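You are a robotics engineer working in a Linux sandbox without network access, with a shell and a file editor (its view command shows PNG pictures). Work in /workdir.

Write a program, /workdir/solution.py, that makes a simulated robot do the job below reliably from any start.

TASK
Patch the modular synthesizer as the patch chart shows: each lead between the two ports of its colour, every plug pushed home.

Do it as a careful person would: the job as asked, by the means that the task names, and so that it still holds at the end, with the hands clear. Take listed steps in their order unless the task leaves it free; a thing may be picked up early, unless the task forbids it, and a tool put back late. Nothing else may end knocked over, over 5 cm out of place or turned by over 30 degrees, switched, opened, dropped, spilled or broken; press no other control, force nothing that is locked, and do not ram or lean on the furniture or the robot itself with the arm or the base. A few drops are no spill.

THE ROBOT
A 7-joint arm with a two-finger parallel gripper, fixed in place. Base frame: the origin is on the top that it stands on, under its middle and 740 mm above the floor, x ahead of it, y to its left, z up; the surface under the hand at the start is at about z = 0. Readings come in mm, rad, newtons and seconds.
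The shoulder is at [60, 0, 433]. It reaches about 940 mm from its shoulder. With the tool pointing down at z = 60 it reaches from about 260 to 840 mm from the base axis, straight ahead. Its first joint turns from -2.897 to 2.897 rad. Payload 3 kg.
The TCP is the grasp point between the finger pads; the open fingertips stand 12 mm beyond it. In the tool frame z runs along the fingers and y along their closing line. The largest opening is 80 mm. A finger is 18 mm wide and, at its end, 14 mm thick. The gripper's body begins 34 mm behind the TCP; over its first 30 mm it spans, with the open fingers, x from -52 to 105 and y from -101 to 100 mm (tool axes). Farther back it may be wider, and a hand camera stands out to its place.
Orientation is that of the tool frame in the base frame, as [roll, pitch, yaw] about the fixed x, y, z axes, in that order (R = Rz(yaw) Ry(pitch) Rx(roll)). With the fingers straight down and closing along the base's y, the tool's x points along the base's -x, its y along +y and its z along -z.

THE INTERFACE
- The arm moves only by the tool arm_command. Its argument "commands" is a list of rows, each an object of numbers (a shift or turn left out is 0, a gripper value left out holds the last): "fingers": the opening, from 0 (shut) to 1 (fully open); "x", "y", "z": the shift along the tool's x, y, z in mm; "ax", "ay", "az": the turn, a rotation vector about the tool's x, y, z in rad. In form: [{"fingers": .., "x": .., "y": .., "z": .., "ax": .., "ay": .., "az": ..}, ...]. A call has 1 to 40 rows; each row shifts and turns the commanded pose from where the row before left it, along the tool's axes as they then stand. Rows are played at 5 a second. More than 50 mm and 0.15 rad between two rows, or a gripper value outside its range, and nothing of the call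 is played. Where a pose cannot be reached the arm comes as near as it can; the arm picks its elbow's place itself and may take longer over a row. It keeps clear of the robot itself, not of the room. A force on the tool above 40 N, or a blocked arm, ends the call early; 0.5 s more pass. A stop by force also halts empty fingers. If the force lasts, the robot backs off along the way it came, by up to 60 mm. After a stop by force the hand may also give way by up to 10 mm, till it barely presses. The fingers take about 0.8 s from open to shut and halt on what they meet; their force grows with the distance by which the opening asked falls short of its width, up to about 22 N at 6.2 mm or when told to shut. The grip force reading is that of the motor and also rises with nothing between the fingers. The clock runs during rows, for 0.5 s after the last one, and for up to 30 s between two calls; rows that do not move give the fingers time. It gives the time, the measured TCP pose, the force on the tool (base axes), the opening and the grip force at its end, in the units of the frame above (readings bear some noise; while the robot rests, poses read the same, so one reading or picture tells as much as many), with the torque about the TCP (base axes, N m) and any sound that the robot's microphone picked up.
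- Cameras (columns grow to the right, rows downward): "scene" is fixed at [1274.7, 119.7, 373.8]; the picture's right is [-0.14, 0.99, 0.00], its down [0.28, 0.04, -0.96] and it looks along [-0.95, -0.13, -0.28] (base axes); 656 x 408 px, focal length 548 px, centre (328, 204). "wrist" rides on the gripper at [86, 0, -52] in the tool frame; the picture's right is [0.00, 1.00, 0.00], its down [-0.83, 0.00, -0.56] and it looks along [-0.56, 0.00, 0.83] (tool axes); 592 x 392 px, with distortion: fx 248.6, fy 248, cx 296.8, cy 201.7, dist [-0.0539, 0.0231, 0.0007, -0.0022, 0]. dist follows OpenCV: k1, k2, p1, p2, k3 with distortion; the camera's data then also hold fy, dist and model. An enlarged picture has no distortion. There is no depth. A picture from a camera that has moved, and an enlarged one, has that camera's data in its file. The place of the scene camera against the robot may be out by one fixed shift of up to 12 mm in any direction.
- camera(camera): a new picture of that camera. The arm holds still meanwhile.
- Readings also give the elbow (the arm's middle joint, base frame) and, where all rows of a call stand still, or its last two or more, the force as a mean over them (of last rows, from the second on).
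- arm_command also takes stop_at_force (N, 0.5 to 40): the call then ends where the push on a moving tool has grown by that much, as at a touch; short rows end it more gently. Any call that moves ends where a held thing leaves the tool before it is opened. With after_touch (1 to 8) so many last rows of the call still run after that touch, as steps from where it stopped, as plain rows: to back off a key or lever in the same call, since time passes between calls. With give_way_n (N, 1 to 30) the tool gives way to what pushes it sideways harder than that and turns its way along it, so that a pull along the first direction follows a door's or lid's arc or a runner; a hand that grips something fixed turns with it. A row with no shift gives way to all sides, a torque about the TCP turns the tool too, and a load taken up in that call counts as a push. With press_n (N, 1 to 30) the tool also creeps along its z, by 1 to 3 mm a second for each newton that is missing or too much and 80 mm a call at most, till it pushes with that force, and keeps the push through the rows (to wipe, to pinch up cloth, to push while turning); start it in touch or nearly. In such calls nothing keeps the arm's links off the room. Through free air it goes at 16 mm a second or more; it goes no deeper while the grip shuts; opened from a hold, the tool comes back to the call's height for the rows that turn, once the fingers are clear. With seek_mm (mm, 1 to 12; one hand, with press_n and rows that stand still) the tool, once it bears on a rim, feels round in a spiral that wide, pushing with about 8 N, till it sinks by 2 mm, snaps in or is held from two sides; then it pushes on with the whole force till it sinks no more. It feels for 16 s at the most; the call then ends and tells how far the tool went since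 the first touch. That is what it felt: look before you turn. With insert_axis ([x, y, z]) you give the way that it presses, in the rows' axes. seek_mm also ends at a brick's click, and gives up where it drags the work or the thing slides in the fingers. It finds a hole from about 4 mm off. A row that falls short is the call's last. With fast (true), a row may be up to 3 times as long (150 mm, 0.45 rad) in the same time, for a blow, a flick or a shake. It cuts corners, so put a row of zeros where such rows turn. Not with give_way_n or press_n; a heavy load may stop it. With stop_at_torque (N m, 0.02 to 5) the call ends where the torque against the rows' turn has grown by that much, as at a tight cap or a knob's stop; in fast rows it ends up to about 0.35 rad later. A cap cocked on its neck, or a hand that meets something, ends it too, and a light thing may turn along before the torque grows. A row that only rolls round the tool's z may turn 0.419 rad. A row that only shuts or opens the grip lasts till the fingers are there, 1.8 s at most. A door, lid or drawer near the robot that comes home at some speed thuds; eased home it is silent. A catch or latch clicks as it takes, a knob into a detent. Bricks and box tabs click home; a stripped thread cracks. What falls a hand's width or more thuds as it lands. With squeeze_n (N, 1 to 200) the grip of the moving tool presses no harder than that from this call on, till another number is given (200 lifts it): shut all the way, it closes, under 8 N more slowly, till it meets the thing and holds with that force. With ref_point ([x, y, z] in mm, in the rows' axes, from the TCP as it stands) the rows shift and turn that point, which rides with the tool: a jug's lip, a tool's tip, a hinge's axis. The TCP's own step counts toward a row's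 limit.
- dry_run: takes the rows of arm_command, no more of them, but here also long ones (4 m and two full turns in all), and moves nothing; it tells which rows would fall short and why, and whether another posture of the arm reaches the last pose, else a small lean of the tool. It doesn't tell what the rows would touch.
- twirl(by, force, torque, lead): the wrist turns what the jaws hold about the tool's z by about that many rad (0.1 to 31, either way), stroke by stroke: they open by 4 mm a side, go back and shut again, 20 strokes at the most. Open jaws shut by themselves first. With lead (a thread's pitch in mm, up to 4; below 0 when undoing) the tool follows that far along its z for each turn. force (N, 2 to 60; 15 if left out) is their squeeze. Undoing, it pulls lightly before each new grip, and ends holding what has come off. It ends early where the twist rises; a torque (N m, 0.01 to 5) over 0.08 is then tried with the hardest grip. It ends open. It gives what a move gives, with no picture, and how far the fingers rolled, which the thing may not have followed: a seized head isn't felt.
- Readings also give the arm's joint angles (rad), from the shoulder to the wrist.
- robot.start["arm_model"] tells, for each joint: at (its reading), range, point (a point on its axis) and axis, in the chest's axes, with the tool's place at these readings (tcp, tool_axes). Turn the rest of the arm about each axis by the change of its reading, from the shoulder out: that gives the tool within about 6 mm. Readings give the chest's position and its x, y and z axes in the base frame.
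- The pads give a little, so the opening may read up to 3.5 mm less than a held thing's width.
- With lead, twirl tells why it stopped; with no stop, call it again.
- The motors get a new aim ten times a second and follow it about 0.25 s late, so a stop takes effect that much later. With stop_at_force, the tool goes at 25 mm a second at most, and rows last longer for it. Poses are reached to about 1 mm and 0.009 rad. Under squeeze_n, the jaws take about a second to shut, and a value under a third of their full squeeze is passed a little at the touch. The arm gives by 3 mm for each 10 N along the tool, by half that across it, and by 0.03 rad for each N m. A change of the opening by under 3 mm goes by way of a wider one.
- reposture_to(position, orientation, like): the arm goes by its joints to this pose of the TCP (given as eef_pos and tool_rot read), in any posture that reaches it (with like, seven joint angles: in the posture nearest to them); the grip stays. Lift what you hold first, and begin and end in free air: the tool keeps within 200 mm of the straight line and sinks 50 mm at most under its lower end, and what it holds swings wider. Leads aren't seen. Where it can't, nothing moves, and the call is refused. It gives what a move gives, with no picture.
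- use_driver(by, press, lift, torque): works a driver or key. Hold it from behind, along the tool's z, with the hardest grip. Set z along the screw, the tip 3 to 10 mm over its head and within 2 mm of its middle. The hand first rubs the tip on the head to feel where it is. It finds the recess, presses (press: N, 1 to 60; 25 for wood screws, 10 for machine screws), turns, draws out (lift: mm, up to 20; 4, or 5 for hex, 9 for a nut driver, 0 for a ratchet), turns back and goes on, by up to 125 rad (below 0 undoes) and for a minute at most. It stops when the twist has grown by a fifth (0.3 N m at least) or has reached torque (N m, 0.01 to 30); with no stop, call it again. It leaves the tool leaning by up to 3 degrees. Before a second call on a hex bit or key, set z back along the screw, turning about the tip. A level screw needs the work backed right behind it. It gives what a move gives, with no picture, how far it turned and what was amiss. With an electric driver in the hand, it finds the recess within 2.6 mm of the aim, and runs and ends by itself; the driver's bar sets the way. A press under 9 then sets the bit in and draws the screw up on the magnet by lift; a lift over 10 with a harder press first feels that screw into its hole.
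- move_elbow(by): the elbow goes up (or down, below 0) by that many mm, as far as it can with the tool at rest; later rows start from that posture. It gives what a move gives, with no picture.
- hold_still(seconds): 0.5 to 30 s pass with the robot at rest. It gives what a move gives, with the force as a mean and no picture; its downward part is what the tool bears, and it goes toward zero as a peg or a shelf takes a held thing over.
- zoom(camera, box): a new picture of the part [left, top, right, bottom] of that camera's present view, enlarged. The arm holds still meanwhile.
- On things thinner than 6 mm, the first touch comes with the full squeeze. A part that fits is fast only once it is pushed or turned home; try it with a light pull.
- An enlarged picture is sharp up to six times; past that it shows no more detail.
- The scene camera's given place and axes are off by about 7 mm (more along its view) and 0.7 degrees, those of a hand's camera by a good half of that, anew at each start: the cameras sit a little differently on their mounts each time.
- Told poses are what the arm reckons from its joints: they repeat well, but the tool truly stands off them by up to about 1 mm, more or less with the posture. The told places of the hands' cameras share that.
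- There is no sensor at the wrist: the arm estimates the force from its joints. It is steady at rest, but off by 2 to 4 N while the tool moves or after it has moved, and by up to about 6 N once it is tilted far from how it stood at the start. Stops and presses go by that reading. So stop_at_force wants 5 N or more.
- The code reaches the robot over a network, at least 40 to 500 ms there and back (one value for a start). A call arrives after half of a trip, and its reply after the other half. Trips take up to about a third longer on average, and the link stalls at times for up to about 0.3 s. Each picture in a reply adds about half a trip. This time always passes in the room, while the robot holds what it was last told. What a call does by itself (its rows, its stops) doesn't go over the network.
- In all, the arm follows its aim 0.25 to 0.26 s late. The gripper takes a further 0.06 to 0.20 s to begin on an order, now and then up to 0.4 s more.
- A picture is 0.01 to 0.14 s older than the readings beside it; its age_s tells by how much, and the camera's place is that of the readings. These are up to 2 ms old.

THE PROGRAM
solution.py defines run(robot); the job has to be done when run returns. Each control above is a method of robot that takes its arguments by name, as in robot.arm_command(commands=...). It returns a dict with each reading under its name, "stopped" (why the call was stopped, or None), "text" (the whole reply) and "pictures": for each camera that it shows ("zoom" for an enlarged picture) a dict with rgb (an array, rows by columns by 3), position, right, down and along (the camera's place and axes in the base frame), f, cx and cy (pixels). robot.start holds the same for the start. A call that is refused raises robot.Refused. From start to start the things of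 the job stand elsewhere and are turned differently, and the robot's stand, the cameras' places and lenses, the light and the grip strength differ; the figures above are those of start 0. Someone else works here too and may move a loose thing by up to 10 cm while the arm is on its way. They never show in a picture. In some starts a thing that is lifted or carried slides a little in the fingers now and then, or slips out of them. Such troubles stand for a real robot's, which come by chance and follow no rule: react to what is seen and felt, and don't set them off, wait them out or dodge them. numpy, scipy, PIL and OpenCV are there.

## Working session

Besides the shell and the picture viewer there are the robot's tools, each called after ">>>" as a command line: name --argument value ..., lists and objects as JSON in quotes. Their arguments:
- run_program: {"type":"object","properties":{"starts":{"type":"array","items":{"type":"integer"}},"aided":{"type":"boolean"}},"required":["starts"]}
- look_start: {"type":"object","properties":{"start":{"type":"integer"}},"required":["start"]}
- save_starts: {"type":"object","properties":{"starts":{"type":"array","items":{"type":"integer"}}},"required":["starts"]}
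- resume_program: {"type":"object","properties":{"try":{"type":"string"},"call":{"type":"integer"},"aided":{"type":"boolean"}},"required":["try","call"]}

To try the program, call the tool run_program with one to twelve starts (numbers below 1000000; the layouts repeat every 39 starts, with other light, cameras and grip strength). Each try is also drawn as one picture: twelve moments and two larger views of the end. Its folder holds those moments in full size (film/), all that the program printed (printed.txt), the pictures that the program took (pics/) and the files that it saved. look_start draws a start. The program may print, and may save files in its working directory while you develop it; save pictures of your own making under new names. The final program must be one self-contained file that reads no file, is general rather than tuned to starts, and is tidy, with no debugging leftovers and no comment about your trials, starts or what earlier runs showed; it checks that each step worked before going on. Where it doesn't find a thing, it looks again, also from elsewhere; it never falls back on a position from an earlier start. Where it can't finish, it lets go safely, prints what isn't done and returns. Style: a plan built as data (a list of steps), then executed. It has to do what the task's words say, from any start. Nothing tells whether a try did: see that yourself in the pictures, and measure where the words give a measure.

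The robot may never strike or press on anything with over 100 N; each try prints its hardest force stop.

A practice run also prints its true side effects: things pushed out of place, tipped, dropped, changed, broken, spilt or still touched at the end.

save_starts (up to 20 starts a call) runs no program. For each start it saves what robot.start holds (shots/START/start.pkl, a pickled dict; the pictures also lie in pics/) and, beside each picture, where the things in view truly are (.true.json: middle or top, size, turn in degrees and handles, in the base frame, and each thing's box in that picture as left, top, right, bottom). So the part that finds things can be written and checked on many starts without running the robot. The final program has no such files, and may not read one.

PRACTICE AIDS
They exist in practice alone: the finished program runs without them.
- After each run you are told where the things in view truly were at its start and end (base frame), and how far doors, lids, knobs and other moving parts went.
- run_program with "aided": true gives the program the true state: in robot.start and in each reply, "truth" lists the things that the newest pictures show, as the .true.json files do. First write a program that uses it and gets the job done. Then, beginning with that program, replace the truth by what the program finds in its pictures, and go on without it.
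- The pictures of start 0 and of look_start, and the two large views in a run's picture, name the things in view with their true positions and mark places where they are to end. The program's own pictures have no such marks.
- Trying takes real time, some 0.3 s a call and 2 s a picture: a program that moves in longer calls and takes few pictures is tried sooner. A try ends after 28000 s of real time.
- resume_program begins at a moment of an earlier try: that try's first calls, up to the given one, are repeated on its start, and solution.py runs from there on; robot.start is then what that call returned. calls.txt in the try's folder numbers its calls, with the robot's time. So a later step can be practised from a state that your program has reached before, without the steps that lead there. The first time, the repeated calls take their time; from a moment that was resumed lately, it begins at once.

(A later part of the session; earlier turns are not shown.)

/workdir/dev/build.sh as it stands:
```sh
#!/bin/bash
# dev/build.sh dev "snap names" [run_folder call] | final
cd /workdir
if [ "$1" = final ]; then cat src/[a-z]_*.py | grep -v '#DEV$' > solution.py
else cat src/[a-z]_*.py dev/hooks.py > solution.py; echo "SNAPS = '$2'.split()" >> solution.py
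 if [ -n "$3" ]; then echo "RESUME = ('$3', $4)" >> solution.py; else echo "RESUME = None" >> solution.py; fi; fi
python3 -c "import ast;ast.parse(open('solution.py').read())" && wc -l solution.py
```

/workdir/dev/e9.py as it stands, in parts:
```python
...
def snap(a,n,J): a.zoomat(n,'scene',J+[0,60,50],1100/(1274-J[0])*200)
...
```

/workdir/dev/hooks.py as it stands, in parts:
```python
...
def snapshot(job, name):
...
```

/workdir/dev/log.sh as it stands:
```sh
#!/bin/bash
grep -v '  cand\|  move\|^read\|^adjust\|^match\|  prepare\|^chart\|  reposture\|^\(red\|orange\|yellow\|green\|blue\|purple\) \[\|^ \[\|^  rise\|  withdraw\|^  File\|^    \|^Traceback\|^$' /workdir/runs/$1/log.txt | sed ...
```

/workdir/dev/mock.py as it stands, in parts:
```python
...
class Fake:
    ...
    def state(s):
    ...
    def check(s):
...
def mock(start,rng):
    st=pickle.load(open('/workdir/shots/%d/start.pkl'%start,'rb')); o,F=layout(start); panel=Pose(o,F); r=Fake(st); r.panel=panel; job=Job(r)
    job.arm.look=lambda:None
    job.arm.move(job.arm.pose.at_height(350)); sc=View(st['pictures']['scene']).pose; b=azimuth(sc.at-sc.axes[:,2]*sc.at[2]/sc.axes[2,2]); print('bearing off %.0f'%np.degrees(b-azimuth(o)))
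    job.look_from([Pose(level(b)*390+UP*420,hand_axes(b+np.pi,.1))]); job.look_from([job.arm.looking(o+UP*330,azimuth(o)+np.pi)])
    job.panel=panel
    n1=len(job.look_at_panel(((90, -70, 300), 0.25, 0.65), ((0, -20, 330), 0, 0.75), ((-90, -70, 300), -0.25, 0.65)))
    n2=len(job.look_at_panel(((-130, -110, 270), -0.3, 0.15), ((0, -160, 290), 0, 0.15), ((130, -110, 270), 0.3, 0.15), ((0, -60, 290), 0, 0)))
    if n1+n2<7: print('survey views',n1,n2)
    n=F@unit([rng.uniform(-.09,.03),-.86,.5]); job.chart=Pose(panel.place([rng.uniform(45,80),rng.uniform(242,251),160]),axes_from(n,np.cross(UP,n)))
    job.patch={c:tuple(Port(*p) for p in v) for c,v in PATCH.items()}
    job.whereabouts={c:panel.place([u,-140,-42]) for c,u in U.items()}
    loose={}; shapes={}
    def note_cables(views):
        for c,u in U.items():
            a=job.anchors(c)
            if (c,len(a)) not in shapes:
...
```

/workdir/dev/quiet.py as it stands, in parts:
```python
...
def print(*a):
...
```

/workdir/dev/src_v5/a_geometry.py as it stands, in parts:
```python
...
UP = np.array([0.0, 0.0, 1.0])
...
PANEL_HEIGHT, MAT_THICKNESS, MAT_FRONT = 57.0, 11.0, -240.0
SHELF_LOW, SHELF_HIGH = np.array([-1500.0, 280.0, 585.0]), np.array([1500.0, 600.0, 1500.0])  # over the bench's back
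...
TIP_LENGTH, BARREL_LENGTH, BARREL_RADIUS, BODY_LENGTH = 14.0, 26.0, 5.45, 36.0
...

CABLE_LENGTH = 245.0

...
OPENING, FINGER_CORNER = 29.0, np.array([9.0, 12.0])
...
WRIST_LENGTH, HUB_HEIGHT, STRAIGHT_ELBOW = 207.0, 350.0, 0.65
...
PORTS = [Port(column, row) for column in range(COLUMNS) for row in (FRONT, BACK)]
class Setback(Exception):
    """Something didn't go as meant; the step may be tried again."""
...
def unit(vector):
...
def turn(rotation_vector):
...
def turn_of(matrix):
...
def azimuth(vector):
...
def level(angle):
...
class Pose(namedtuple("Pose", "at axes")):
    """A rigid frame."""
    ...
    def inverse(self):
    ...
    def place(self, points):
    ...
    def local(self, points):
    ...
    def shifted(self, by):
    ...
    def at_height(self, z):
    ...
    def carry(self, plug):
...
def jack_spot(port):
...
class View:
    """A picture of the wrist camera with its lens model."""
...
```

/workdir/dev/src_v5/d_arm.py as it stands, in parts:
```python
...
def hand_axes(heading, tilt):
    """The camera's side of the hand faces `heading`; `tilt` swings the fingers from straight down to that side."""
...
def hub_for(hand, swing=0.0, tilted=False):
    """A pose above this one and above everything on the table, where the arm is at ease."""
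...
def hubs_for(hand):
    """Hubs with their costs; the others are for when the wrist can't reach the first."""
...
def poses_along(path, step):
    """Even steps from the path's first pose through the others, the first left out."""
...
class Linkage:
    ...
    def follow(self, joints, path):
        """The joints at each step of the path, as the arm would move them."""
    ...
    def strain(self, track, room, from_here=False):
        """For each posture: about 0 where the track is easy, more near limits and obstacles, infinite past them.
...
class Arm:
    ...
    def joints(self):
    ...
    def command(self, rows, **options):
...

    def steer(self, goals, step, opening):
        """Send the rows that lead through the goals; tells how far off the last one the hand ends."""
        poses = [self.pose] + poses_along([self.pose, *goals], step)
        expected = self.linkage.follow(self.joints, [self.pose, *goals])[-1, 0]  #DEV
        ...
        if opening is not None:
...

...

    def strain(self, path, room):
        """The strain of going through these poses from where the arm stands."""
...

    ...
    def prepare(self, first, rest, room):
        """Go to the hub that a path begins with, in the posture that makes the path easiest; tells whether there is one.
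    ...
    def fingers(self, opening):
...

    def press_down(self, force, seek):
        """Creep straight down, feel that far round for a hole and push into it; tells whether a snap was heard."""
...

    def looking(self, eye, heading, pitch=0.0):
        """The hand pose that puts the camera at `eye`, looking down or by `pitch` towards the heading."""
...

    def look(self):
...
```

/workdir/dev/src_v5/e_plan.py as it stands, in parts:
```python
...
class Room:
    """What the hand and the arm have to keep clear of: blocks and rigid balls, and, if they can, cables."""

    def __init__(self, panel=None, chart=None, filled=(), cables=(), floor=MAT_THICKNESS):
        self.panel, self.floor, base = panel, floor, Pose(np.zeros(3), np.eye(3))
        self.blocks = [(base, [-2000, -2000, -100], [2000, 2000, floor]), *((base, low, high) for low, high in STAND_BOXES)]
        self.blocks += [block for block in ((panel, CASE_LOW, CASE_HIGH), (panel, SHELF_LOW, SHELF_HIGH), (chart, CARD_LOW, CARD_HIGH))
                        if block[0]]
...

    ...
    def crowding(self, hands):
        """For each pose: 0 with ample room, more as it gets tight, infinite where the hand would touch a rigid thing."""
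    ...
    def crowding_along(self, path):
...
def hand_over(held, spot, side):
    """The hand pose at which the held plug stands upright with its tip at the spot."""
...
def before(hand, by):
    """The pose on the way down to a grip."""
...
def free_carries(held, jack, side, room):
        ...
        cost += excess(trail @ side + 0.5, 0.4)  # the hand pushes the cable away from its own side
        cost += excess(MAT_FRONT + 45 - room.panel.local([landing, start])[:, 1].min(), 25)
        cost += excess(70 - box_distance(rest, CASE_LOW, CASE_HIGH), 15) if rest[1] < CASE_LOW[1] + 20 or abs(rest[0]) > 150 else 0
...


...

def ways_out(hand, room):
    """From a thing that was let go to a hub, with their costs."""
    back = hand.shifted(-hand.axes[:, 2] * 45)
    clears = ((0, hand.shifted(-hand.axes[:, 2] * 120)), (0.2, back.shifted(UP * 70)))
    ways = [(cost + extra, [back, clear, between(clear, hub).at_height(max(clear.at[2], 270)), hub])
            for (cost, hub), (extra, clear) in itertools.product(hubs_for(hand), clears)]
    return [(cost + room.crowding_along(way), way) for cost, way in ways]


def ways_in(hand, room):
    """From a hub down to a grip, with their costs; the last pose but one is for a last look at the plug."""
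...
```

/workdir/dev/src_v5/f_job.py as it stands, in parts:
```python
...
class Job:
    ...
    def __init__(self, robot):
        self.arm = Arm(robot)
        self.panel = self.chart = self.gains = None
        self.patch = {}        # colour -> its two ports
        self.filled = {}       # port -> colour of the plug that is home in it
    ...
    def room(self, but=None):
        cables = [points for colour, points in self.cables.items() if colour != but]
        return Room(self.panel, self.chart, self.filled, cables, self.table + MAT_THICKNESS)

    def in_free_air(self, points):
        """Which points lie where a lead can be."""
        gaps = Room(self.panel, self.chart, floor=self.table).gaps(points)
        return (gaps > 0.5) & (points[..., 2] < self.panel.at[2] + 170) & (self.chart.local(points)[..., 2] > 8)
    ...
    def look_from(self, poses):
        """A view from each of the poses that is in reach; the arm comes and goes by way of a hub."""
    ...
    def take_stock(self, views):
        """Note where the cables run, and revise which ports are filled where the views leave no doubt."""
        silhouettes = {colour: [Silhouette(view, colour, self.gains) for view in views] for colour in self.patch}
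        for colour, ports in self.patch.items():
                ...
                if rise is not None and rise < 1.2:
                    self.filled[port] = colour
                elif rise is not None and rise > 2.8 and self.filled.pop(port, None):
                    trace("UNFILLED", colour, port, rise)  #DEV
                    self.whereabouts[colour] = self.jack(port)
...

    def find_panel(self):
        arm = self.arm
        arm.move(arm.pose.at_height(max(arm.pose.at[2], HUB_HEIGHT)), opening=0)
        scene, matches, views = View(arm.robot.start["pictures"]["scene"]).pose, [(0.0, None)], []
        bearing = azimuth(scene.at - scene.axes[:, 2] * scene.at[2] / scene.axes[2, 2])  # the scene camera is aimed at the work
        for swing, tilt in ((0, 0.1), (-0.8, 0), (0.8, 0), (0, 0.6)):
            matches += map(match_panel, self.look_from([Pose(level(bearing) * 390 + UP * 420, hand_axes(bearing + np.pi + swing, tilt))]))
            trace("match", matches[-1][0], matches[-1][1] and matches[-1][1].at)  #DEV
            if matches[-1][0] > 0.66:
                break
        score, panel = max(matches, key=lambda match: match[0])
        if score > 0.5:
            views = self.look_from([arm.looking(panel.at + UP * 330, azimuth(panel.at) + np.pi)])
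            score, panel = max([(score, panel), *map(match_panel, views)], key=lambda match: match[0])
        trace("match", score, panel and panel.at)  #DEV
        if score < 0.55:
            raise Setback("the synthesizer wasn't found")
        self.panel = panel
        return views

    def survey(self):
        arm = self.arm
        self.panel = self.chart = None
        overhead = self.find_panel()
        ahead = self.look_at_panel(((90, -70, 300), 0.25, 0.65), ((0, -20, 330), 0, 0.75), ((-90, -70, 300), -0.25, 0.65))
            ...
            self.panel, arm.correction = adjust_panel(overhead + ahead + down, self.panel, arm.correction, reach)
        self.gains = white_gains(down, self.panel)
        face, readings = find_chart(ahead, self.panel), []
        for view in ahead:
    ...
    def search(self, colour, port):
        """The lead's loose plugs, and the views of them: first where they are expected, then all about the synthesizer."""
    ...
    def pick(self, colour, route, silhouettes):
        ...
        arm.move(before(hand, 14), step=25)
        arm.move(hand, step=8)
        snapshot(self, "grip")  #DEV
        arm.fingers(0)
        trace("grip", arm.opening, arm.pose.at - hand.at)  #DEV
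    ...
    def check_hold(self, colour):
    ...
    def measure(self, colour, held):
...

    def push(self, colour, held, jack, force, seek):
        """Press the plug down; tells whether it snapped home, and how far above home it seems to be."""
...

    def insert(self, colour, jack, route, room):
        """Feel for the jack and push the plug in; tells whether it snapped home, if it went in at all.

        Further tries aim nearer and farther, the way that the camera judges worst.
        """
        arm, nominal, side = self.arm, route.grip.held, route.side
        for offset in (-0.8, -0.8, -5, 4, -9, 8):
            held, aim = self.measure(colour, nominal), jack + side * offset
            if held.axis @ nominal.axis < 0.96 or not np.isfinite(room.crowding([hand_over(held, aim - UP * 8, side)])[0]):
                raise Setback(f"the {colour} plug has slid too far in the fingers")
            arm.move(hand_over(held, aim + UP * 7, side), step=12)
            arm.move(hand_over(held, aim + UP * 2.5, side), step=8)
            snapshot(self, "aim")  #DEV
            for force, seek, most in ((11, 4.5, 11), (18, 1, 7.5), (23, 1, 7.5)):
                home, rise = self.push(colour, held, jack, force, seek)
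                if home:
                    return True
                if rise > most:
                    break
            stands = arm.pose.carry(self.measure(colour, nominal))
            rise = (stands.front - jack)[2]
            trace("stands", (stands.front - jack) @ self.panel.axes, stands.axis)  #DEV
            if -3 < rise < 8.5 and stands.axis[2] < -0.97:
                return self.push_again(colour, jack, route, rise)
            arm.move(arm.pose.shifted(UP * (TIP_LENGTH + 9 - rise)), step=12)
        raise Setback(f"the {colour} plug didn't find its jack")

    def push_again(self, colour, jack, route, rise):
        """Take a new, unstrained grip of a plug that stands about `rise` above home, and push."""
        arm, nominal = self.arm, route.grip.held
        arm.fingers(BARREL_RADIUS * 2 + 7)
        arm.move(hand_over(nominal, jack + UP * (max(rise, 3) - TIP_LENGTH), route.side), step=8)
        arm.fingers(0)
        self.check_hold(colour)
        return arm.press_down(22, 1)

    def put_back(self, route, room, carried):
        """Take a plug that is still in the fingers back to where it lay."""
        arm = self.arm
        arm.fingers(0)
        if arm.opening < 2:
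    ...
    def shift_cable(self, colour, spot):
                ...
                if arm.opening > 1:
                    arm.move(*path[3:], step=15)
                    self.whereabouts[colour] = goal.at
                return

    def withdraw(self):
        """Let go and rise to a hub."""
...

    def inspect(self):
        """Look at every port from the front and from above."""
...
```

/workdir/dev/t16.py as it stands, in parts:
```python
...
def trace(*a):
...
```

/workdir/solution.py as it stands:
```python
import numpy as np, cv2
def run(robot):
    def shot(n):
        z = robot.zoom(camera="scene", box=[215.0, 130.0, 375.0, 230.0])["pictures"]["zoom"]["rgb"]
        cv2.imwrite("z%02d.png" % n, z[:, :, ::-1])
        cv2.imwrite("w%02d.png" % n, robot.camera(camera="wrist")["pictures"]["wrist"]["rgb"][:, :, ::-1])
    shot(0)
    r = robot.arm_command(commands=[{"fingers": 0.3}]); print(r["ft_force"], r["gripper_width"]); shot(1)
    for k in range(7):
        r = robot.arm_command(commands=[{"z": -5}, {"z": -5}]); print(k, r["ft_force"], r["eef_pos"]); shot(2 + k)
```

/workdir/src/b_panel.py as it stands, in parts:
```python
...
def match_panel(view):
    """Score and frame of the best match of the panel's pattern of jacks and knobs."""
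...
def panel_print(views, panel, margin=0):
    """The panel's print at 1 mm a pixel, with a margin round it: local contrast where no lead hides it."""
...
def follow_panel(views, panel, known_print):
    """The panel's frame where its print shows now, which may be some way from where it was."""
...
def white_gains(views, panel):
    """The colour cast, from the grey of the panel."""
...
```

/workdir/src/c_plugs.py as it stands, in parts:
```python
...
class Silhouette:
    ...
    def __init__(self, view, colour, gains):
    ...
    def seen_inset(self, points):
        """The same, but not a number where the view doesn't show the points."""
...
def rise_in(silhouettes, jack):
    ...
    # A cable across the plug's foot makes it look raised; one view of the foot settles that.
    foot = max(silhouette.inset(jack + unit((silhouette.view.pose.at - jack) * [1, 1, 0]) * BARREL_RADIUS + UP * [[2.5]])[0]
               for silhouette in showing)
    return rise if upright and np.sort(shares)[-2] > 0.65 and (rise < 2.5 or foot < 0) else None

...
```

```bash
cd /workdir; python3 - <<'E'
def edit(p,*pairs):
    s=open(p).read()
    for a,b in pairs:
        if isinstance(a,tuple):
            i=s.index(a[0]); j=s.index(a[1],i); s=s[:i]+b+s[j:]
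        else:
            assert s.count(a)==1,(a,s.count(a)); s=s.replace(a,b)
    open(p,'w').write(s)
open('dev/ed.py','w').write('''def edit(p,*pairs):
    s=open(p).read()
    for a,b in pairs:
        if isinstance(a,tuple):
            i=s.index(a[0]); j=s.index(a[1],i) if a[1] else len(s); s=s[:i]+b+s[j:]
        else:
            assert s.count(a)==1,(a,s.count(a)); s=s.replace(a,b)
    open(p,'w').write(s)
''')
edit('src/c_plugs.py',(("    foot = max(silhouette.inset","    return rise if upright"),
'''    foot = np.nanmax([silhouette.seen_inset(jack + unit((silhouette.view.pose.at - jack) * [1, 1, 0]) * 4.6 + UP * [[2.5]])[0]
                      for silhouette in silhouettes] + [-1])
'''))
edit('src/d_arm.py',
(("    def steer(self","    def strain(self, path"),'''    def steer(self, goals, step, opening=None, **options):
        """Send the rows that lead through the goals; tells why they were stopped, if they were."""
        poses = [self.pose] + poses_along([self.pose, *goals], step)
        expected = self.linkage.follow(self.joints, [self.pose, *goals])[-1, 0]  #DEV
        moves = [a.inverse() @ b for a, b in zip(poses, poses[1:])]
        rows = [dict(zip(("x", "y", "z", "ax", "ay", "az"), map(float, np.r_[move.at, turn_of(move.axes)]))) for move in moves]
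        if opening is not None:
            rows[0]["fingers"] = opening / 80
        for first in range(0, len(rows), 40):
            if self.command(rows[first:first + 40], **options):
                trace("STOP", self.state["stopped"][:90], self.pose.at, "left", goals[-1].at - self.pose.at, self.state["ft_force"])  #DEV
                return self.state["stopped"]
        trace("  move", goals[-1].at.round(), len(rows), "miss %.1f" % self.miss(goals[-1]), "F %.0f" % np.linalg.norm(self.state["ft_force"]), self.joints[0], "dq %.2f" % np.abs(expected - self.joints[0]).max())  #DEV
        return None

    def miss(self, goal):
        offset = self.pose.inverse() @ goal
        return max(np.linalg.norm(offset.at), np.linalg.norm(turn_of(offset.axes)) * 100)

    def move(self, *goals, step=45, opening=None):
        stopped = self.steer(goals, step, opening)
        if not stopped and 3 < self.miss(goals[-1]) < 15:
            stopped = self.steer(goals[-1:], 10)
        if stopped or self.miss(goals[-1]) > 8:
            raise Setback(f"a move was stopped ({stopped})" if stopped else "a pose is out of reach")

    def feel(self, *goals, force, step=20):
        """Go slowly through the goals; tells whether nothing held the hand back by that force."""
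        return not self.steer(goals, step, stop_at_force=force)

'''),
(("    def press_down","    def looking"),'''    def lean_down(self, *depths):
        """Shift the arm's aim down by each depth in turn."""
        self.command([dict(zip("xyz", map(float, -self.pose.axes[2] * depth))) for depth in depths])

    def press_down(self, force, seek):
        """Creep straight down, feel that far round for a hole and push into it; tells whether it sank, and whether it snapped."""
        stopped = self.command([{}] * 3, press_n=force, seek_mm=seek, insert_axis=[float(v) for v in -self.pose.axes[2]])
        trace("press", force, seek, self.state["stopped"], [l for l in self.state["text"].split("\\n") if "heard" in l or "touch" in l], self.opening, self.state["ft_force"])  #DEV
        snapped = "snap" in self.state["text"]
        if not stopped:  # the arm still pushes
            self.lean_down(-max(self.state["ft_force"][2], 0) / 4)
        return snapped or "sank" in (stopped or ""), snapped

'''))
edit('src/e_plan.py',
('''    def __init__(self, panel=None, chart=None, filled=(), cables=(), floor=MAT_THICKNESS):
        self.panel, self.floor, base = panel, floor, Pose(np.zeros(3), np.eye(3))
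''','''    def __init__(self, bench, panel, chart, floor, filled=(), cables=()):
        self.bench, self.panel, self.floor, base = bench, panel, floor, Pose(np.zeros(3), np.eye(3))
'''),
("(panel, SHELF_LOW, SHELF_HIGH)","(bench, SHELF_LOW, SHELF_HIGH)"),
("room.panel.local([landing, start])","room.bench.local([landing, start])"),
(("def ways_out","def ways_in"),'''def ways_out(hand, room):
    """From a thing that was let go to a hub, with their costs; the hand turns only once it is above the leads."""
    back = hand.shifted(-hand.axes[:, 2] * 45)
    clears = ((0, hand.shifted(-hand.axes[:, 2] * 100)), (0.2, back.shifted(UP * 40)))
    ways = [(cost + extra, [back, clear, clear.at_height(max(clear.at[2], ABOVE_LEADS)), hub])
            for (cost, hub), (extra, clear) in itertools.product(hubs_for(hand), clears)]
    return [(cost + room.crowding_along(way), way) for cost, way in ways]


'''))
edit('src/a_geometry.py',("CABLE_LENGTH = 245.0","CABLE_LENGTH, ABOVE_LEADS = 245.0, 225.0"))
edit('src/f_job.py',
('''        self.panel = self.chart = self.gains = None
''','''        self.panel = self.print = self.chart = self.gains = None
        self.bench = None      # where the panel first stood, square to the mat and the shelf
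        self.biases = [np.zeros(3)]  # by how much the seated plugs seemed to be off their jacks
'''),
("Room(self.panel, self.chart, self.filled, cables, self.table + MAT_THICKNESS)","Room(self.bench, self.panel, self.chart, self.table + MAT_THICKNESS, self.filled, cables)"),
("Room(self.panel, self.chart, floor=self.table)","Room(self.bench, self.panel, self.chart, self.table)"),
('''        """Note where the cables run, and revise which ports are filled where the views leave no doubt."""
''','''        """Note where the panel stands and the cables run, and revise which ports are filled where the views leave no doubt."""
        panel, spots = follow_panel(views, self.panel, self.print), [jack_spot(port) for port in PORTS]
        if np.linalg.norm(panel.place(spots) - self.panel.place(spots), axis=1).max() > 1.8:
            trace("MOVED", self.panel.local(panel.at), np.degrees(azimuth(panel.axes[:, 0] @ self.panel.axes)))  #DEV
            self.panel = panel
'''),
(("    def find_panel","    def survey"),'''    def find_panel(self):
        """Find the panel roughly in the pictures at hand, or else by swivelling the hand; then look at it from above."""
        arm = self.arm
        matches = [match_panel(View(picture)) for picture in arm.robot.start["pictures"].values()]
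        arm.move(arm.pose.at_height(max(arm.pose.at[2], HUB_HEIGHT)), opening=0)
        for swing, tilt in ((0, 0), (-0.9, 0.3), (0.9, 0.3), (0, 0.6)):
            if max(score for score, _ in matches) < 0.66:
                pose = Pose(arm.pose.at, hand_axes(azimuth(arm.pose.at) + np.pi + swing, tilt)).at_height(HUB_HEIGHT + 50)
                arm.move(pose)
                matches.append(match_panel(arm.look()))
        score, panel = max(matches, key=lambda match: match[0])
        trace("match", [m[0] for m in matches], panel and panel.at)  #DEV
        if score < 0.55:
            raise Setback("the synthesizer wasn't found")
        self.bench = self.panel = panel
        views = self.look_from([arm.looking(panel.place([0, -40, 330]), azimuth(panel.at) + np.pi)])
        for score, panel in map(match_panel, views):
            trace("match", score, panel and panel.at)  #DEV
            if score > 0.6:
                self.bench = self.panel = panel
        return views

'''),
("        self.panel = self.chart = None\n        overhead","        self.bench = self.panel = self.chart = None\n        overhead"),
("        self.gains = white_gains(down, self.panel)\n","        self.bench, self.gains, self.print = self.panel, white_gains(down, self.panel), panel_print(down, self.panel)\n"),
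('''        arm.move(hand, step=8)
        snapshot(self, "grip")  #DEV
''','''        if not arm.feel(hand, force=12, step=5) and arm.miss(hand) > 2.5:
            raise Setback(f"something lay in the hand's way to the {colour} plug")
        snapshot(self, "grip")  #DEV
'''),
(("    def push(self","    def put_back"),'''    def insert(self, colour, jack, route, room):
        """Feel for the jack and push the plug in; tells whether it snapped home, if it went in at all.

        Further tries aim nearer and farther, the way that the camera judges worst.
        """
        arm, nominal, side = self.arm, route.grip.held, route.side
        jack = jack + np.median(self.biases, axis=0)
        for offset in (-0.4, -0.4, -5, 4, -9, 8):
            held, aim = self.measure(colour, nominal), jack + side * offset
            if held.axis @ nominal.axis < 0.96 or not np.isfinite(room.crowding([hand_over(held, aim - UP * 8, side)])[0]):
                raise Setback(f"the {colour} plug has slid too far in the fingers")
            arm.move(hand_over(held, aim + UP * 7, side), step=12)
            arm.move(hand_over(held, aim + UP * 2.5, side), step=8)
            snapshot(self, "aim")  #DEV
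            sank, snapped = arm.press_down(11, 4.5)
            if sank and not snapped:
                _, snapped = arm.press_down(18, 1)
            self.check_hold(colour)
            off = arm.pose.place(held.front) - jack
            trace("seek", off @ self.panel.axes, snapped, "bias", np.median(self.biases, axis=0) @ self.panel.axes)  #DEV
            if snapped:
                self.biases.append(np.median(self.biases, axis=0) + (off * [1, 1, 0]).clip(-1.5, 1.5))
                return True
            stands = arm.pose.carry(self.measure(colour, nominal))
            off = stands.front - jack
            trace("stands", off @ self.panel.axes, stands.axis)  #DEV
            if sank and -3 < off[2] < 9.5 and np.linalg.norm(off[:2]) < 6 and stands.axis[2] < -0.97:
                return self.push_again(colour, jack, route, off[2])
            arm.move(arm.pose.shifted(UP * max(TIP_LENGTH + 9 - off[2], 9)), step=12)
        raise Setback(f"the {colour} plug didn't find its jack")

    def push_again(self, colour, jack, route, rise):
        """Take a new, unstrained grip of a plug that stands about `rise` above home, and push."""
        arm, nominal = self.arm, route.grip.held
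        arm.fingers(BARREL_RADIUS * 2 + 7)
        arm.move(hand_over(nominal, jack + UP * (max(rise, 3) - TIP_LENGTH), route.side), step=8)
        arm.fingers(0)
        self.check_hold(colour)
        return arm.press_down(22, 1)[1]

'''),
('''        self.filled[port] = colour
        self.failed[port].pop()
''','''        arm.lean_down(2, 2, 0, 0, -4)  # the snap may come just short of the stop
        self.filled[port] = colour
        self.failed[port].pop()
'''),
('''                    arm.move(*path[3:], step=15)
                    self.whereabouts[colour] = goal.at
''','''                    arm.feel(*path[3:], force=7)
                    self.whereabouts[colour] = arm.pose.at
'''),
(("    def withdraw","    def inspect"),'''    def shed_cable(self, attempt, start, room):
        """Give a cable that has caught on the fingers some slack, and step aside from it: each time another way."""
        arm = self.arm
        pull = arm.pose.at - start.at
        slack = arm.pose.shifted(-pull * min(25 / (np.linalg.norm(pull) + 1e-6), 1))
        away, across = level(azimuth(-slack.axes[:, 2])), slack.axes[:, 1]
        steps = [slack.shifted(by) for by in (UP * 45, away * 45, across * 25 + UP * 15, UP * 15 - across * 25)]
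        steps = [step for step in steps if np.isfinite(room.crowding_along([slack, step]))] or [slack]
        arm.feel(slack, steps[attempt % len(steps)], force=8)

    def withdraw(self):
        """Let go and rise to a hub. A light pull would drag the synthesizer, so the hand feels its way among the leads."""
        arm, room = self.arm, self.room()
        arm.fingers(OPENING - 5)
        for attempt in range(8):
            start = arm.pose
            if self.chart is None or start.at[2] > HUB_HEIGHT - 20:
                return
            cost, way = min(((cost + arm.strain(way, room), way) for cost, way in ways_out(start, room)), key=lambda item: item[0])
            trace("  withdraw", attempt, cost)  #DEV
            way = way if np.isfinite(cost) else [before(start, 20), before(start, 20).shifted(UP * 50)]
            with contextlib.suppress(Setback):
                if start.at[2] >= ABOVE_LEADS - 5 and arm.prepare([way[-1] if np.isfinite(cost) else hub_for(start)] * 2, [], room):
                    return
                if not arm.feel(*way[:3], force=max(6, 2 * attempt - 2)):
                    snapshot(self, "snag")  #DEV
                    self.shed_cable(attempt, start, room)
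                elif np.isfinite(cost):
                    arm.move(way[-1], step=35)

'''))
E
sed -n '/def plug_in/,/def shift_cable/p' src/f_job.py | head -12
```

```text
    def plug_in(self, colour, port):
        arm, jack = self.arm, self.jack(port)
        known, self.inspected = set(self.filled), False
        plugs, silhouettes = self.search(colour, port)
        if port in self.filled:
            return
        if known - set(self.filled):
            raise Setback("a plug has come out again")
        for other, cable in self.cables.items():
            if other != colour and (distances(cable, [jack + UP * 3, jack + UP * 10]).min(1) < 9).sum() > 1:
                self.shift_cable(other, jack)
                raise Setback(f"the {other} lead lay over the jack")
```

```bash
cd /workdir; python3 - <<'E'
exec(open('dev/ed.py').read())
edit('src/f_job.py',
('''        arm, jack = self.arm, self.jack(port)
        known, self.inspected = set(self.filled), False
        plugs, silhouettes = self.search(colour, port)
''','''        known, self.inspected = set(self.filled), False
        plugs, silhouettes = self.search(colour, port)
        arm, jack = self.arm, self.jack(port)
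'''),
("self.panel = self.print = self.chart","self.panel = self.pattern = self.chart"),
("self.panel, self.print), [","self.panel, self.pattern), ["),
("self.gains, self.print =","self.gains, self.pattern ="))
s=open('dev/mock.py').read()
i=s.index("    job.arm.move(job.arm.pose.at_height(350))"); j=s.index("    n1=len(")
s=s[:i]+"    r.check(); print('shelf at start %.0f'%r.shelf); job.arm.move(job.arm.pose.at_height(350)); job.bench=job.panel=panel\n    n0=len(job.look_from([job.arm.looking(panel.place([0,-40,330]),azimuth(o)+np.pi)]))\n"+s[j:]
s=s.replace("if n1+n2<7: print('survey views',n1,n2)","print('survey views',n0,n1,n2,'shelf %.0f'%r.shelf); r.shelf=999")
open('dev/mock.py','w').write(s)
E
(V=1 timeout 560 python3 dev/mock.py 4 > /tmp/m1.txt 2>&1 &  timeout 560 python3 dev/mock.py 33 20 > /tmp/m2.txt 2>&1; wait); cat /tmp/m2.txt | sed 's/ via.*//; s/ n [0-9]*$//; s/    route//' | grep -v slant | cut -c1-120; grep -B9 FAIL /tmp/m1.txt | cut -c1-170; tail -1 /tmp/m1.txt
```

```text
== start 33
shelf at start 122
survey views 1 3 4 shelf 85
       margin 0.63 cpu 13.5
sim time 525 repostures 11 shelf gap 39
== start 20
shelf at start 61
survey views 1 3 4 shelf 46
sim time 564 repostures 21 shelf gap 33
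sim time 548 repostures 14 shelf gap 37
```

```bash
cd /workdir; dev/build.sh dev "done setback aim snag"; cat > dev/sum.sh <<'E'
#!/bin/bash
# compact log: dev/sum.sh RUN_startN [width]
grep -v '  cand\|  move\|^read\|^adjust\|^match\|^follow\|  prepare\|^chart\|  reposture\|^  rise\|  withdraw\|^rises\|^held\|^pick\|^grip\|^  File\|^    \|^Traceback\|^$\|^snap.*\(aim\|done\|grip\)' /workdir/runs/$1/log.txt | python3 -c "
import sys,re
out=''
for l in sys.stdin:
    l=l.strip()
    if l.startswith('STEP'): w=l.split(); out+='\n'+(w[2][0].upper()+w[3] if w[1]=='plug_in' else w[1])+' t%s c%s:'%(w[-3].split('.')[0],w[-1]); continue
    if l.startswith('route s'): w=l.split(); l='s%s l%s c%s h%s'%(w[2],w[6],w[8],l.split()[-1].strip('.]'))
    elif l.startswith('press'):
        m=re.search(r'touch: \[(.*?)\]',l); l='p%s%s%s(%s)'%(l.split()[1],'S' if 'sank' in l else 'F' if 'limit' in l else '-','!' if 'snap' in l else '',m.group(1).split(',')[-1].strip() if m else '')
    elif l.startswith('seek'): l='off'+re.sub(r'(\.\d)\d',r'\1',re.sub(r' +',' ',l[5:l.index(']')+1]))
    elif l.startswith('snap'): l='[s%s]'%l.split()[1]
    else: l='{'+re.sub(r' +',' ',l.replace('; the commanded pose is now the measured one',''))[:170]+'}'
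    out+=' '+l
print(out)" | cut -c1-${2:-700}
E
chmod +x dev/sum.sh
```

```text
1679 solution.py
```

>>> run_program --starts '[12,33,11,20,38,28]'

```text
start 12: the program ran to its end; ended at 948 s after 441 calls; force stops 0; side effects: none; picture: runs/024_start12/film.png
truly, at the start (base frame, mm): red patch lead middle [444.0, 174.0, 14.0]; red plug middle [466.0, 93.0, 17.0], turned -180.0 degrees; red plug middle [422.0, 93.0, 17.0], turned -180.0 degrees; yellow patch lead middle [708.0, 174.0, 14.0]; yellow plug middle [730.0, 93.0, 17.0], turned -180.0 degrees; yellow plug middle [686.0, 93.0, 17.0], turned -180.0 degrees; green patch lead middle [357.0, 174.0, 14.0]; green plug middle [378.0, 93.0, 17.0], turned -180.0 degrees; green plug middle [334.0, 93.0, 17.0], turned -180.0 degrees; blue patch lead middle [620.0, 174.0, 14.0]; blue plug middle [642.0, 93.0, 17.0], turned -180.0 degrees; blue plug middle [598.0, 93.0, 17.0], turned -180.0 degrees; orange patch lead middle [268.0, 174.0, 14.0]; orange plug middle [290.0, 93.0, 17.0], turned -180.0 degrees; orange plug middle [246.0, 93.0, 17.0], turned -180.0 degrees; purple patch lead middle [532.0, 174.0, 14.0]
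truly, at the end (base frame, mm): red patch lead middle [444.0, 189.0, 14.0]; red plug middle [469.0, 105.0, 17.0], turned -175.0 degrees; red plug middle [427.0, 111.0, 16.0], turned -172.0 degrees; yellow patch lead middle [515.0, 28.0, 141.0]; yellow plug middle [471.0, 57.0, 68.0], turned -53.0 degrees; yellow plug middle [573.0, 2.0, 68.0], turned -179.0 degrees; green patch lead middle [356.0, 202.0, 14.0]; green plug middle [383.0, 119.0, 17.0], turned -173.0 degrees; green plug middle [341.0, 125.0, 16.0], turned -170.0 degrees; blue patch lead middle [464.0, 37.0, 140.0]; blue plug middle [417.0, 66.0, 68.0], turned -153.0 degrees; blue plug middle [519.0, 11.0, 68.0], turned 165.0 degrees; orange patch lead middle [392.0, 63.0, 147.0]; orange plug middle [410.0, 29.0, 69.0], turned -171.0 degrees; orange plug middle [363.0, 75.0, 69.0], turned 151.0 degrees; purple patch lead middle [409.0, 65.0, 97.0]
plug_in: a plug has come out again
plug_in: a plug has come out again
plug_in: a plug has come out again
plug_in: a plug has come out again
plug_in: no orange plug lay where it could be taken
plug_in: no orange plug lay where it could be taken
plug_in: no orange plug lay where it could be taken
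plug_in: no orange plug lay where it could be taken

start 33: the program ran to its end; ended at 1125 s after 468 calls; force stops 0; side effects: none; picture: runs/024_start33/film.png
truly, at the start (base frame, mm): red patch lead middle [453.0, 258.0, 14.0]; red plug middle [475.0, 177.0, 17.0], turned 180.0 degrees; red plug middle [431.0, 177.0, 17.0], turned -180.0 degrees; yellow patch lead middle [717.0, 258.0, 14.0]; yellow plug middle [739.0, 177.0, 17.0], turned 180.0 degrees; yellow plug middle [695.0, 177.0, 17.0], turned -180.0 degrees; green patch lead middle [365.0, 258.0, 14.0]; green plug middle [387.0, 177.0, 17.0], turned 180.0 degrees; green plug middle [343.0, 177.0, 17.0], turned -180.0 degrees; blue patch lead middle [629.0, 258.0, 14.0]; blue plug middle [651.0, 177.0, 17.0], turned 180.0 degrees; blue plug middle [607.0, 177.0, 17.0], turned -180.0 degrees; orange patch lead middle [277.0, 258.0, 14.0]; orange plug middle [299.0, 177.0, 17.0], turned 180.0 degrees; orange plug middle [255.0, 177.0, 17.0], turned -180.0 degrees; purple patch lead middle [541.0, 258.0, 14.0]
truly, at the end (base frame, mm): red patch lead middle [576.0, 123.0, 124.0]; red plug middle [580.0, 111.0, 68.0], turned 5.0 degrees; red plug middle [635.0, 111.0, 68.0], turned -104.0 degrees; yellow patch lead middle [519.0, 61.0, 126.0]; yellow plug middle [580.0, 73.0, 68.0], turned -161.0 degrees; yellow plug middle [470.0, 111.0, 68.0], turned 133.0 degrees; green patch lead middle [581.0, 96.0, 138.0]; green plug middle [525.0, 111.0, 68.0], turned -139.0 degrees; green plug middle [635.0, 73.0, 68.0], turned 176.0 degrees; blue patch lead middle [459.0, 78.0, 139.0]; blue plug middle [415.0, 111.0, 68.0], turned -35.0 degrees; blue plug middle [525.0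, 73.0, 68.0], turned -87.0 degrees; orange patch lead middle [387.0, 101.0, 146.0]; orange plug middle [415.0, 73.0, 69.0], turned -154.0 degrees; orange plug middle [360.0, 111.0, 68.0], turned -170.0 degrees; purple patch lead middle [398.0, 81.0, 90.0]
plug_in: the green plug isn't where it was seen
plug_in: the green plug didn't find its jack
All the leads are patched.

start 11: the program ran to its end; ended at 906 s after 422 calls; force stops 0; side effects: none; picture: runs/024_start11/film.png
truly, at the start (base frame, mm): red patch lead middle [552.0, -68.0, 14.0]; red plug middle [531.0, 14.0, 17.0], turned 0.0 degrees; red plug middle [575.0, 13.0, 17.0], turned 0.0 degrees; yellow patch lead middle [289.0, -66.0, 14.0]; yellow plug middle [267.0, 15.0, 17.0], turned 0.0 degrees; yellow plug middle [311.0, 15.0, 17.0], turned 0.0 degrees; green patch lead middle [640.0, -68.0, 14.0]; green plug middle [619.0, 13.0, 17.0], turned 0.0 degrees; green plug middle [663.0, 13.0, 17.0], turned 0.0 degrees; blue patch lead middle [376.0, -66.0, 14.0]; blue plug middle [355.0, 15.0, 17.0], turned 0.0 degrees; blue plug middle [399.0, 14.0, 17.0], turned 0.0 degrees; orange patch lead middle [729.0, -68.0, 14.0]; orange plug middle [707.0, 13.0, 17.0], turned 0.0 degrees; orange plug middle [751.0, 13.0, 17.0], turned 0.0 degrees; purple patch lead middle [465.0, -67.0, 14.0]
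truly, at the end (base frame, mm): red patch lead middle [556.0, -66.0, 14.0]; red plug middle [530.0, 16.0, 16.0], turned 3.0 degrees; red plug middle [576.0, 14.0, 17.0], turned 3.0 degrees; yellow patch lead middle [233.0, -85.0, 14.0]; yellow plug middle [303.0, -21.0, 17.0], turned -60.0 degrees; yellow plug middle [313.0, -97.0, 17.0], turned -72.0 degrees; green patch lead middle [640.0, -67.0, 14.0]; green plug middle [619.0, 13.0, 17.0], turned -1.0 degrees; green plug middle [663.0, 14.0, 17.0], turned 1.0 degrees; blue patch lead middle [545.0, 104.0, 141.0]; blue plug middle [592.0, 79.0, 68.0], turned 155.0 degrees; blue plug middle [482.0, 118.0, 68.0], turned 31.0 degrees; orange patch lead middle [624.0, 94.0, 146.0]; orange plug middle [647.0, 79.0, 68.0], turned 84.0 degrees; orange plug middle [592.0, 117.0, 68.0], turned 48.0 degrees; purple patch lead middle [608.0, 114.0, 90.0]
plug_in: no orange plug lay where it could be taken
plug_in: no orange plug lay where it could be taken
plug_in: the orange plug isn't where it was seen
plug_in: the way to the jack is out of reach
plug_in: the way to the jack is out of reach
plug_in: the way to the jack is out of reach
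plug_in: something lay in the hand's way to the yellow plug
plug_in: the way to the jack is out of reach
plug_in: the way to the jack is out of reach
plug_in: the way to the jack is out of reach
plug_in: no yellow plug lay where it could be taken

start 20: the program ran to its end; ended at 793 s after 380 calls; force stops 0; side effects: none; picture: runs/024_start20/film.png
truly, at the start (base frame, mm): red patch lead middle [168.0, 477.0, 14.0]; red plug middle [241.0, 435.0, 16.0], turned -136.0 degrees; red plug middle [209.0, 404.0, 16.0], turned -136.0 degrees; yellow patch lead middle [357.0, 661.0, 14.0]; yellow plug middle [429.0, 619.0, 16.0], turned -136.0 degrees; yellow plug middle [398.0, 589.0, 16.0], turned -136.0 degrees; green patch lead middle [106.0, 415.0, 14.0]; green plug middle [178.0, 373.0, 16.0], turned -136.0 degrees; green plug middle [146.0, 342.0, 16.0], turned -136.0 degrees; blue patch lead middle [294.0, 600.0, 14.0]; blue plug middle [366.0, 558.0, 16.0], turned -136.0 degrees; blue plug middle [335.0, 527.0, 16.0], turned -136.0 degrees; orange patch lead middle [43.0, 353.0, 14.0]; orange plug middle [115.0, 311.0, 16.0], turned -136.0 degrees; orange plug middle [84.0, 281.0, 16.0], turned -136.0 degrees; purple patch lead middle [231.0, 538.0, 14.0]
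truly, at the end (base frame, mm): red patch lead middle [382.0, 466.0, 144.0]; red plug middle [401.0, 499.0, 68.0], turned -66.0 degrees; red plug middle [361.0, 461.0, 68.0], turned -117.0 degrees; yellow patch lead middle [333.0, 401.0, 142.0]; yellow plug middle [283.0, 384.0, 68.0], turned -5.0 degrees; yellow plug middle [388.0, 434.0, 68.0], turned -88.0 degrees; green patch lead middle [367.0, 462.0, 140.0]; green plug middle [428.0, 472.0, 68.0], turned -124.0 degrees; green plug middle [322.0, 422.0, 68.0], turned -144.0 degrees; blue patch lead middle [295.0, 362.0, 142.0]; blue plug middle [244.0, 345.0, 68.0], turned 13.0 degrees; blue plug middle [349.0, 395.0, 68.0], turned -87.0 degrees; orange patch lead middle [230.0, 323.0, 145.0]; orange plug middle [271.0, 318.0, 68.0], turned -111.0 degrees; orange plug middle [205.0, 307.0, 68.0], turned -135.0 degrees; purple patch lead middle [259.0, 309.0, 93.0]
All the leads are patched.

start 38: the program ran to its end; ended at 920 s after 436 calls; force stops 0; side effects: none; picture: runs/024_start38/film.png
truly, at the start (base frame, mm): red patch lead middle [406.0, -177.0, 14.0]; red plug middle [363.0, -249.0, 17.0], turned 134.0 degrees; red plug middle [332.0, -217.0, 17.0], turned 134.0 degrees; yellow patch lead middle [589.0, -367.0, 14.0]; yellow plug middle [546.0, -438.0, 17.0], turned 134.0 degrees; yellow plug middle [516.0, -407.0, 17.0], turned 134.0 degrees; green patch lead middle [344.0, -114.0, 14.0]; green plug middle [301.0, -186.0, 17.0], turned 134.0 degrees; green plug middle [271.0, -154.0, 17.0], turned 134.0 degrees; blue patch lead middle [528.0, -303.0, 14.0]; blue plug middle [485.0, -375.0, 17.0], turned 134.0 degrees; blue plug middle [454.0, -344.0, 17.0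], turned 134.0 degrees; orange patch lead middle [282.0, -51.0, 14.0]; orange plug middle [240.0, -123.0, 17.0], turned 134.0 degrees; orange plug middle [209.0, -91.0, 17.0], turned 134.0 degrees; purple patch lead middle [466.0, -240.0, 14.0]
truly, at the end (base frame, mm): red patch lead middle [406.0, -177.0, 14.0]; red plug middle [363.0, -249.0, 17.0], turned 134.0 degrees; red plug middle [332.0, -217.0, 17.0], turned 134.0 degrees; yellow patch lead middle [334.0, -341.0, 140.0]; yellow plug middle [312.0, -291.0, 68.0], turned 180.0 degrees; yellow plug middle [360.0, -396.0, 68.0], turned 134.0 degrees; green patch lead middle [344.0, -114.0, 14.0]; green plug middle [301.0, -186.0, 17.0], turned 136.0 degrees; green plug middle [271.0, -154.0, 17.0], turned 134.0 degrees; blue patch lead middle [285.0, -305.0, 140.0]; blue plug middle [273.0, -252.0, 68.0], turned -88.0 degrees; blue plug middle [322.0, -357.0, 68.0], turned 163.0 degrees; orange patch lead middle [240.0, -240.0, 145.0]; orange plug middle [235.0, -212.0, 68.0], turned -105.0 degrees; orange plug middle [246.0, -278.0, 68.0], turned 159.0 degrees; purple patch lead middle [266.0, -254.0, 94.0]
plug_in: a plug has come out again
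plug_in: no orange plug lay where it could be taken
plug_in: the yellow plug isn't where it was seen
plug_in: a plug has come out again
plug_in: no orange plug lay where it could be taken
plug_in: no orange plug lay where it could be taken
plug_in: no orange plug lay where it could be taken

start 28: the program ran to its end; ended at 811 s after 371 calls; force stops 0; side effects: none; picture: runs/024_start28/film.png
truly, at the start (base frame, mm): red patch lead middle [460.0, 159.0, 14.0]; red plug middle [480.0, 78.0, 17.0], turned 179.0 degrees; red plug middle [436.0, 78.0, 17.0], turned 179.0 degrees; yellow patch lead middle [724.0, 154.0, 14.0]; yellow plug middle [744.0, 73.0, 17.0], turned 179.0 degrees; yellow plug middle [700.0, 74.0, 17.0], turned 179.0 degrees; green patch lead middle [372.0, 160.0, 14.0]; green plug middle [392.0, 79.0, 17.0], turned 179.0 degrees; green plug middle [348.0, 80.0, 17.0], turned 179.0 degrees; blue patch lead middle [636.0, 156.0, 14.0]; blue plug middle [656.0, 74.0, 17.0], turned 179.0 degrees; blue plug middle [612.0, 75.0, 17.0], turned 179.0 degrees; orange patch lead middle [284.0, 162.0, 14.0]; orange plug middle [304.0, 81.0, 17.0], turned 179.0 degrees; orange plug middle [260.0, 82.0, 17.0], turned 179.0 degrees; purple patch lead middle [548.0, 157.0, 14.0]
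truly, at the end (base frame, mm): red patch lead middle [603.0, 21.0, 146.0]; red plug middle [638.0, 9.0, 68.0], turned -110.0 degrees; red plug middle [583.0, 9.0, 68.0], turned -165.0 degrees; yellow patch lead middle [520.0, -14.0, 142.0]; yellow plug middle [473.0, 10.0, 68.0], turned -43.0 degrees; yellow plug middle [583.0, -29.0, 68.0], turned -136.0 degrees; green patch lead middle [576.0, -14.0, 142.0]; green plug middle [528.0, 10.0, 68.0], turned -52.0 degrees; green plug middle [638.0, -29.0, 68.0], turned -141.0 degrees; blue patch lead middle [465.0, -13.0, 142.0]; blue plug middle [418.0, 11.0, 68.0], turned -38.0 degrees; blue plug middle [528.0, -28.0, 68.0], turned -143.0 degrees; orange patch lead middle [389.0, 4.0, 146.0]; orange plug middle [418.0, -27.0, 68.0], turned -151.0 degrees; orange plug middle [363.0, 11.0, 68.0], turned 141.0 degrees; purple patch lead middle [405.0, -4.0, 109.0]
All the leads are patched.
```

```bash
cd /workdir; cp -r src dev/src_v6; for s in 12 38; do echo == $s; dev/sum.sh 024_start$s 900; done
```

```text
== 12

survey t0 c0: {[135. 48. 219. 270. 25. 269.]]} {[134. 48. 219. 270. 24. 269.]]} {[135. 48. 219. 269. 24. 269.]]}
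P5B t38 c23: s43 l30 c2.9 h28 p11S!(-5.7) off[-0.4 -0.7 -0.6]
P3B t108 c53: s-62 l-180 c5.7 h28 p11S!(-5.2) off[ 0.3 -1.6 2.7]
O4B t183 c80: s43 l20 c3.8 h73 p11S!(-5.4) off[-0.2 -0.4 -0.8]
O5F t249 c108: s-72 l170 c7.9 h28 p11S!(-5.5) off[-0.1 0.4 1.9]
B2B t308 c133: s43 l-10 c2.9 h28 p11S!(-5.7) off[ 0.0 -0.5 -0.8]
B4F t372 c161: {UNFILLED orange Port(column=5, row=0) 5.067} {SETBACK a plug has come out again} [s11]
O5F t392 c173: {UNFILLED orange Port(column=4, row=1) 6.539} {SETBACK a plug has come out again} [s12]
O4B t422 c191:
B4F t446 c209: s-62 l-180 c5.8 h73 p11S!(-6.0) off[0.1 0.1 2.5 ] {STOP stopped in row 4: the force on the tool changed by as much as was asked; the commanded pos [405.1 79.6 103.3] left [ 0.25 41.65 121.7 ] [-0.7, -1.1, -2.4]} [s14]
Y1B t524 c239: s43 l10 c3.5 h28 p11S!(-6.1) off[ 0.0 -0.5 -0.7]
Y3F t589 c267: s-62 l160 c3.8 h28 p11S(-8.6) p18-(-1.6) off[-1. -3.2 4.6] {stands [-0.24 -1.16 4.39] [-0.02 -0.09 -1. ]} p22S!(-3.0)
G0B t690 c301: {UNFILLED orange Port(column=5, row=0) 3.277} {SETBACK a plug has come out again} [s20]
O5F t716 c315: {UNFILLED orange Port(column=4, row=1) 10.266} {UNFILLED yellow Port(column=3, row=0) 5.887} {SETBACK a plug has come out again} [s21]
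O4B t753 c341: {route none 0 0} {shift orange [105.72 -25.78 128.33] [ 65. -185. -25.] []} {pinch 2.6} {STOP stopped in row 4: the force on the tool changed by as much as was asked; the commanded pos [395.6 63.5 181.2] left [ 27.61 128.58 -149.09] [1.3, -1.3, 1.4]} {SETBACK no orange plug lay where it could be taken} [s22]
O4B t800 c366: {MOVED [-0.09 -3.05 0. ] -1.231} {route none 0 0} {shift orange [102.95 -24.58 131.37] [ 54.95 -185. -25. ] []} {pinch 2.6} {STOP stopped in row 4: the force on the tool changed by as much as was asked; the commanded pos [398.4 59.4 183.7] left [ 38.94 136.86 -151.59] [-0.1, -2.5, 0.2]} {SETBACK no orange plug lay where it could be taken} [s23]
O4B t850 c391: {route none 0 0} {shift orange [103.58 -24.39 133.16] [ 51.28 -185. -25. ] []} {pinch 2.4} {STOP stopped in row 3: the force on the tool changed by as much as was asked; the commanded pos [396.3 56.3 187.3] left [ 44.71 139.88 -155.19] [-0.8, -4.5, 1.0]} {SETBACK no orange plug lay where it could be taken} [s24]
O4B t899 c416: {MOVED [-0.11 -1.21 0. ] -0.426} {route none 0 0} {shift orange [106.65 -22.35 134.57] [ 52.99 -185. -25. ] []} {pinch 2.6} {STOP stopped in row 5: the force on the tool changed by as much as was asked; the commanded pos [413.2 90.3 186. ] left [ 27.62 107.48 -153.89] [-0.4, -1.6, -0.1]} {SETBACK no orange plug lay where it could be taken} [s25] {RuntimeError: dev limit} {real time 1839.628}
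== 38

survey t0 c0: {[131. 50. 219. 272. 26. 271.]]} {[130. 50. 218. 273. 26. 271.]]} {[130. 50. 218. 271. 26. 272.]]}
P5B t27 c23: s43 l30 c3.0 h28 p11S(-10.8) p18S!(-1.9) off[ 0.9 -0.9 0.4]
P3B t91 c54: s-72 l-180 c8.7 h28 p11S(-3.1) p18S!(-2.9) off[ 0.7 -0.9 0.1]
O4B t190 c80: s40 l20 c8.1 h73 p11S!(-5.7) off[ 0.1 -0.1 0.3 ]
O5F t250 c108: s-72 l-170 c4.8 h28 p11S!(-5.9) off[-0.1 0.8 0.0]
B2B t308 c133: {UNFILLED orange Port(column=5, row=0) 4.259} {SETBACK a plug has come out again} [s9]
O5F t329 c145: {route none 0 0} {shift orange [91.04 15.39 68.24] [77.92 -9.29 27.54] [(37.34996268395301)]} {pinch 3.1} {STOP stopped in row 10: the force on the tool changed by as much as was asked; the commanded po [ 261.9 -265.3 114.9] left [ 7.67 3.06 -31.04] [-0.6, 3.2, 3.7]} {SETBACK no orange plug lay where it could be taken} [s10]
O5F t383 c178:
B2B t409 c198: s43 l30 c3.1 h28 p11S!(-5.1) off[ 0.3 -0.5 0.8]
B4F t476 c228: s54 l150 c3.9 h73 p11S!(-6.2) off[-0.0 1.0 0.3] {STOP stopped in row 3: the force on the tool changed by as much as was asked; the commanded pos [ 299.2 -244.7 93.1] left [ 58.59 14.32 131.9 ] [-5.0, -0.1, 0.9]} [s14]
Y1B t546 c258: s43 l0 c3.7 h28 p11S!(-12.8) off[-0.0 -0.5 0.2]
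Y3F t607 c286: s-62 l160 c4.4 h28 {SETBACK the yellow plug isn't where it was seen} [s18]
Y3F t644 c303: s-84 l-180 c6.2 h28 p11S!(-5.4) off[-0.2 0.5 1.1]
G0B t709 c330: {UNFILLED orange Port(column=5, row=0) 5.931} {SETBACK a plug has come out again} [s21]
O5F t734 c344: {route none 0 0} {SETBACK no orange plug lay where it could be taken} [s22]
O5F t817 c386: {route none 0 0} {SETBACK no orange plug lay where it could be taken} [s23]
O5F t891 c422: {route none 0 0} {SETBACK no orange plug lay where it could be taken} [s24] {RuntimeError: dev limit} {real time 1797.315}
```

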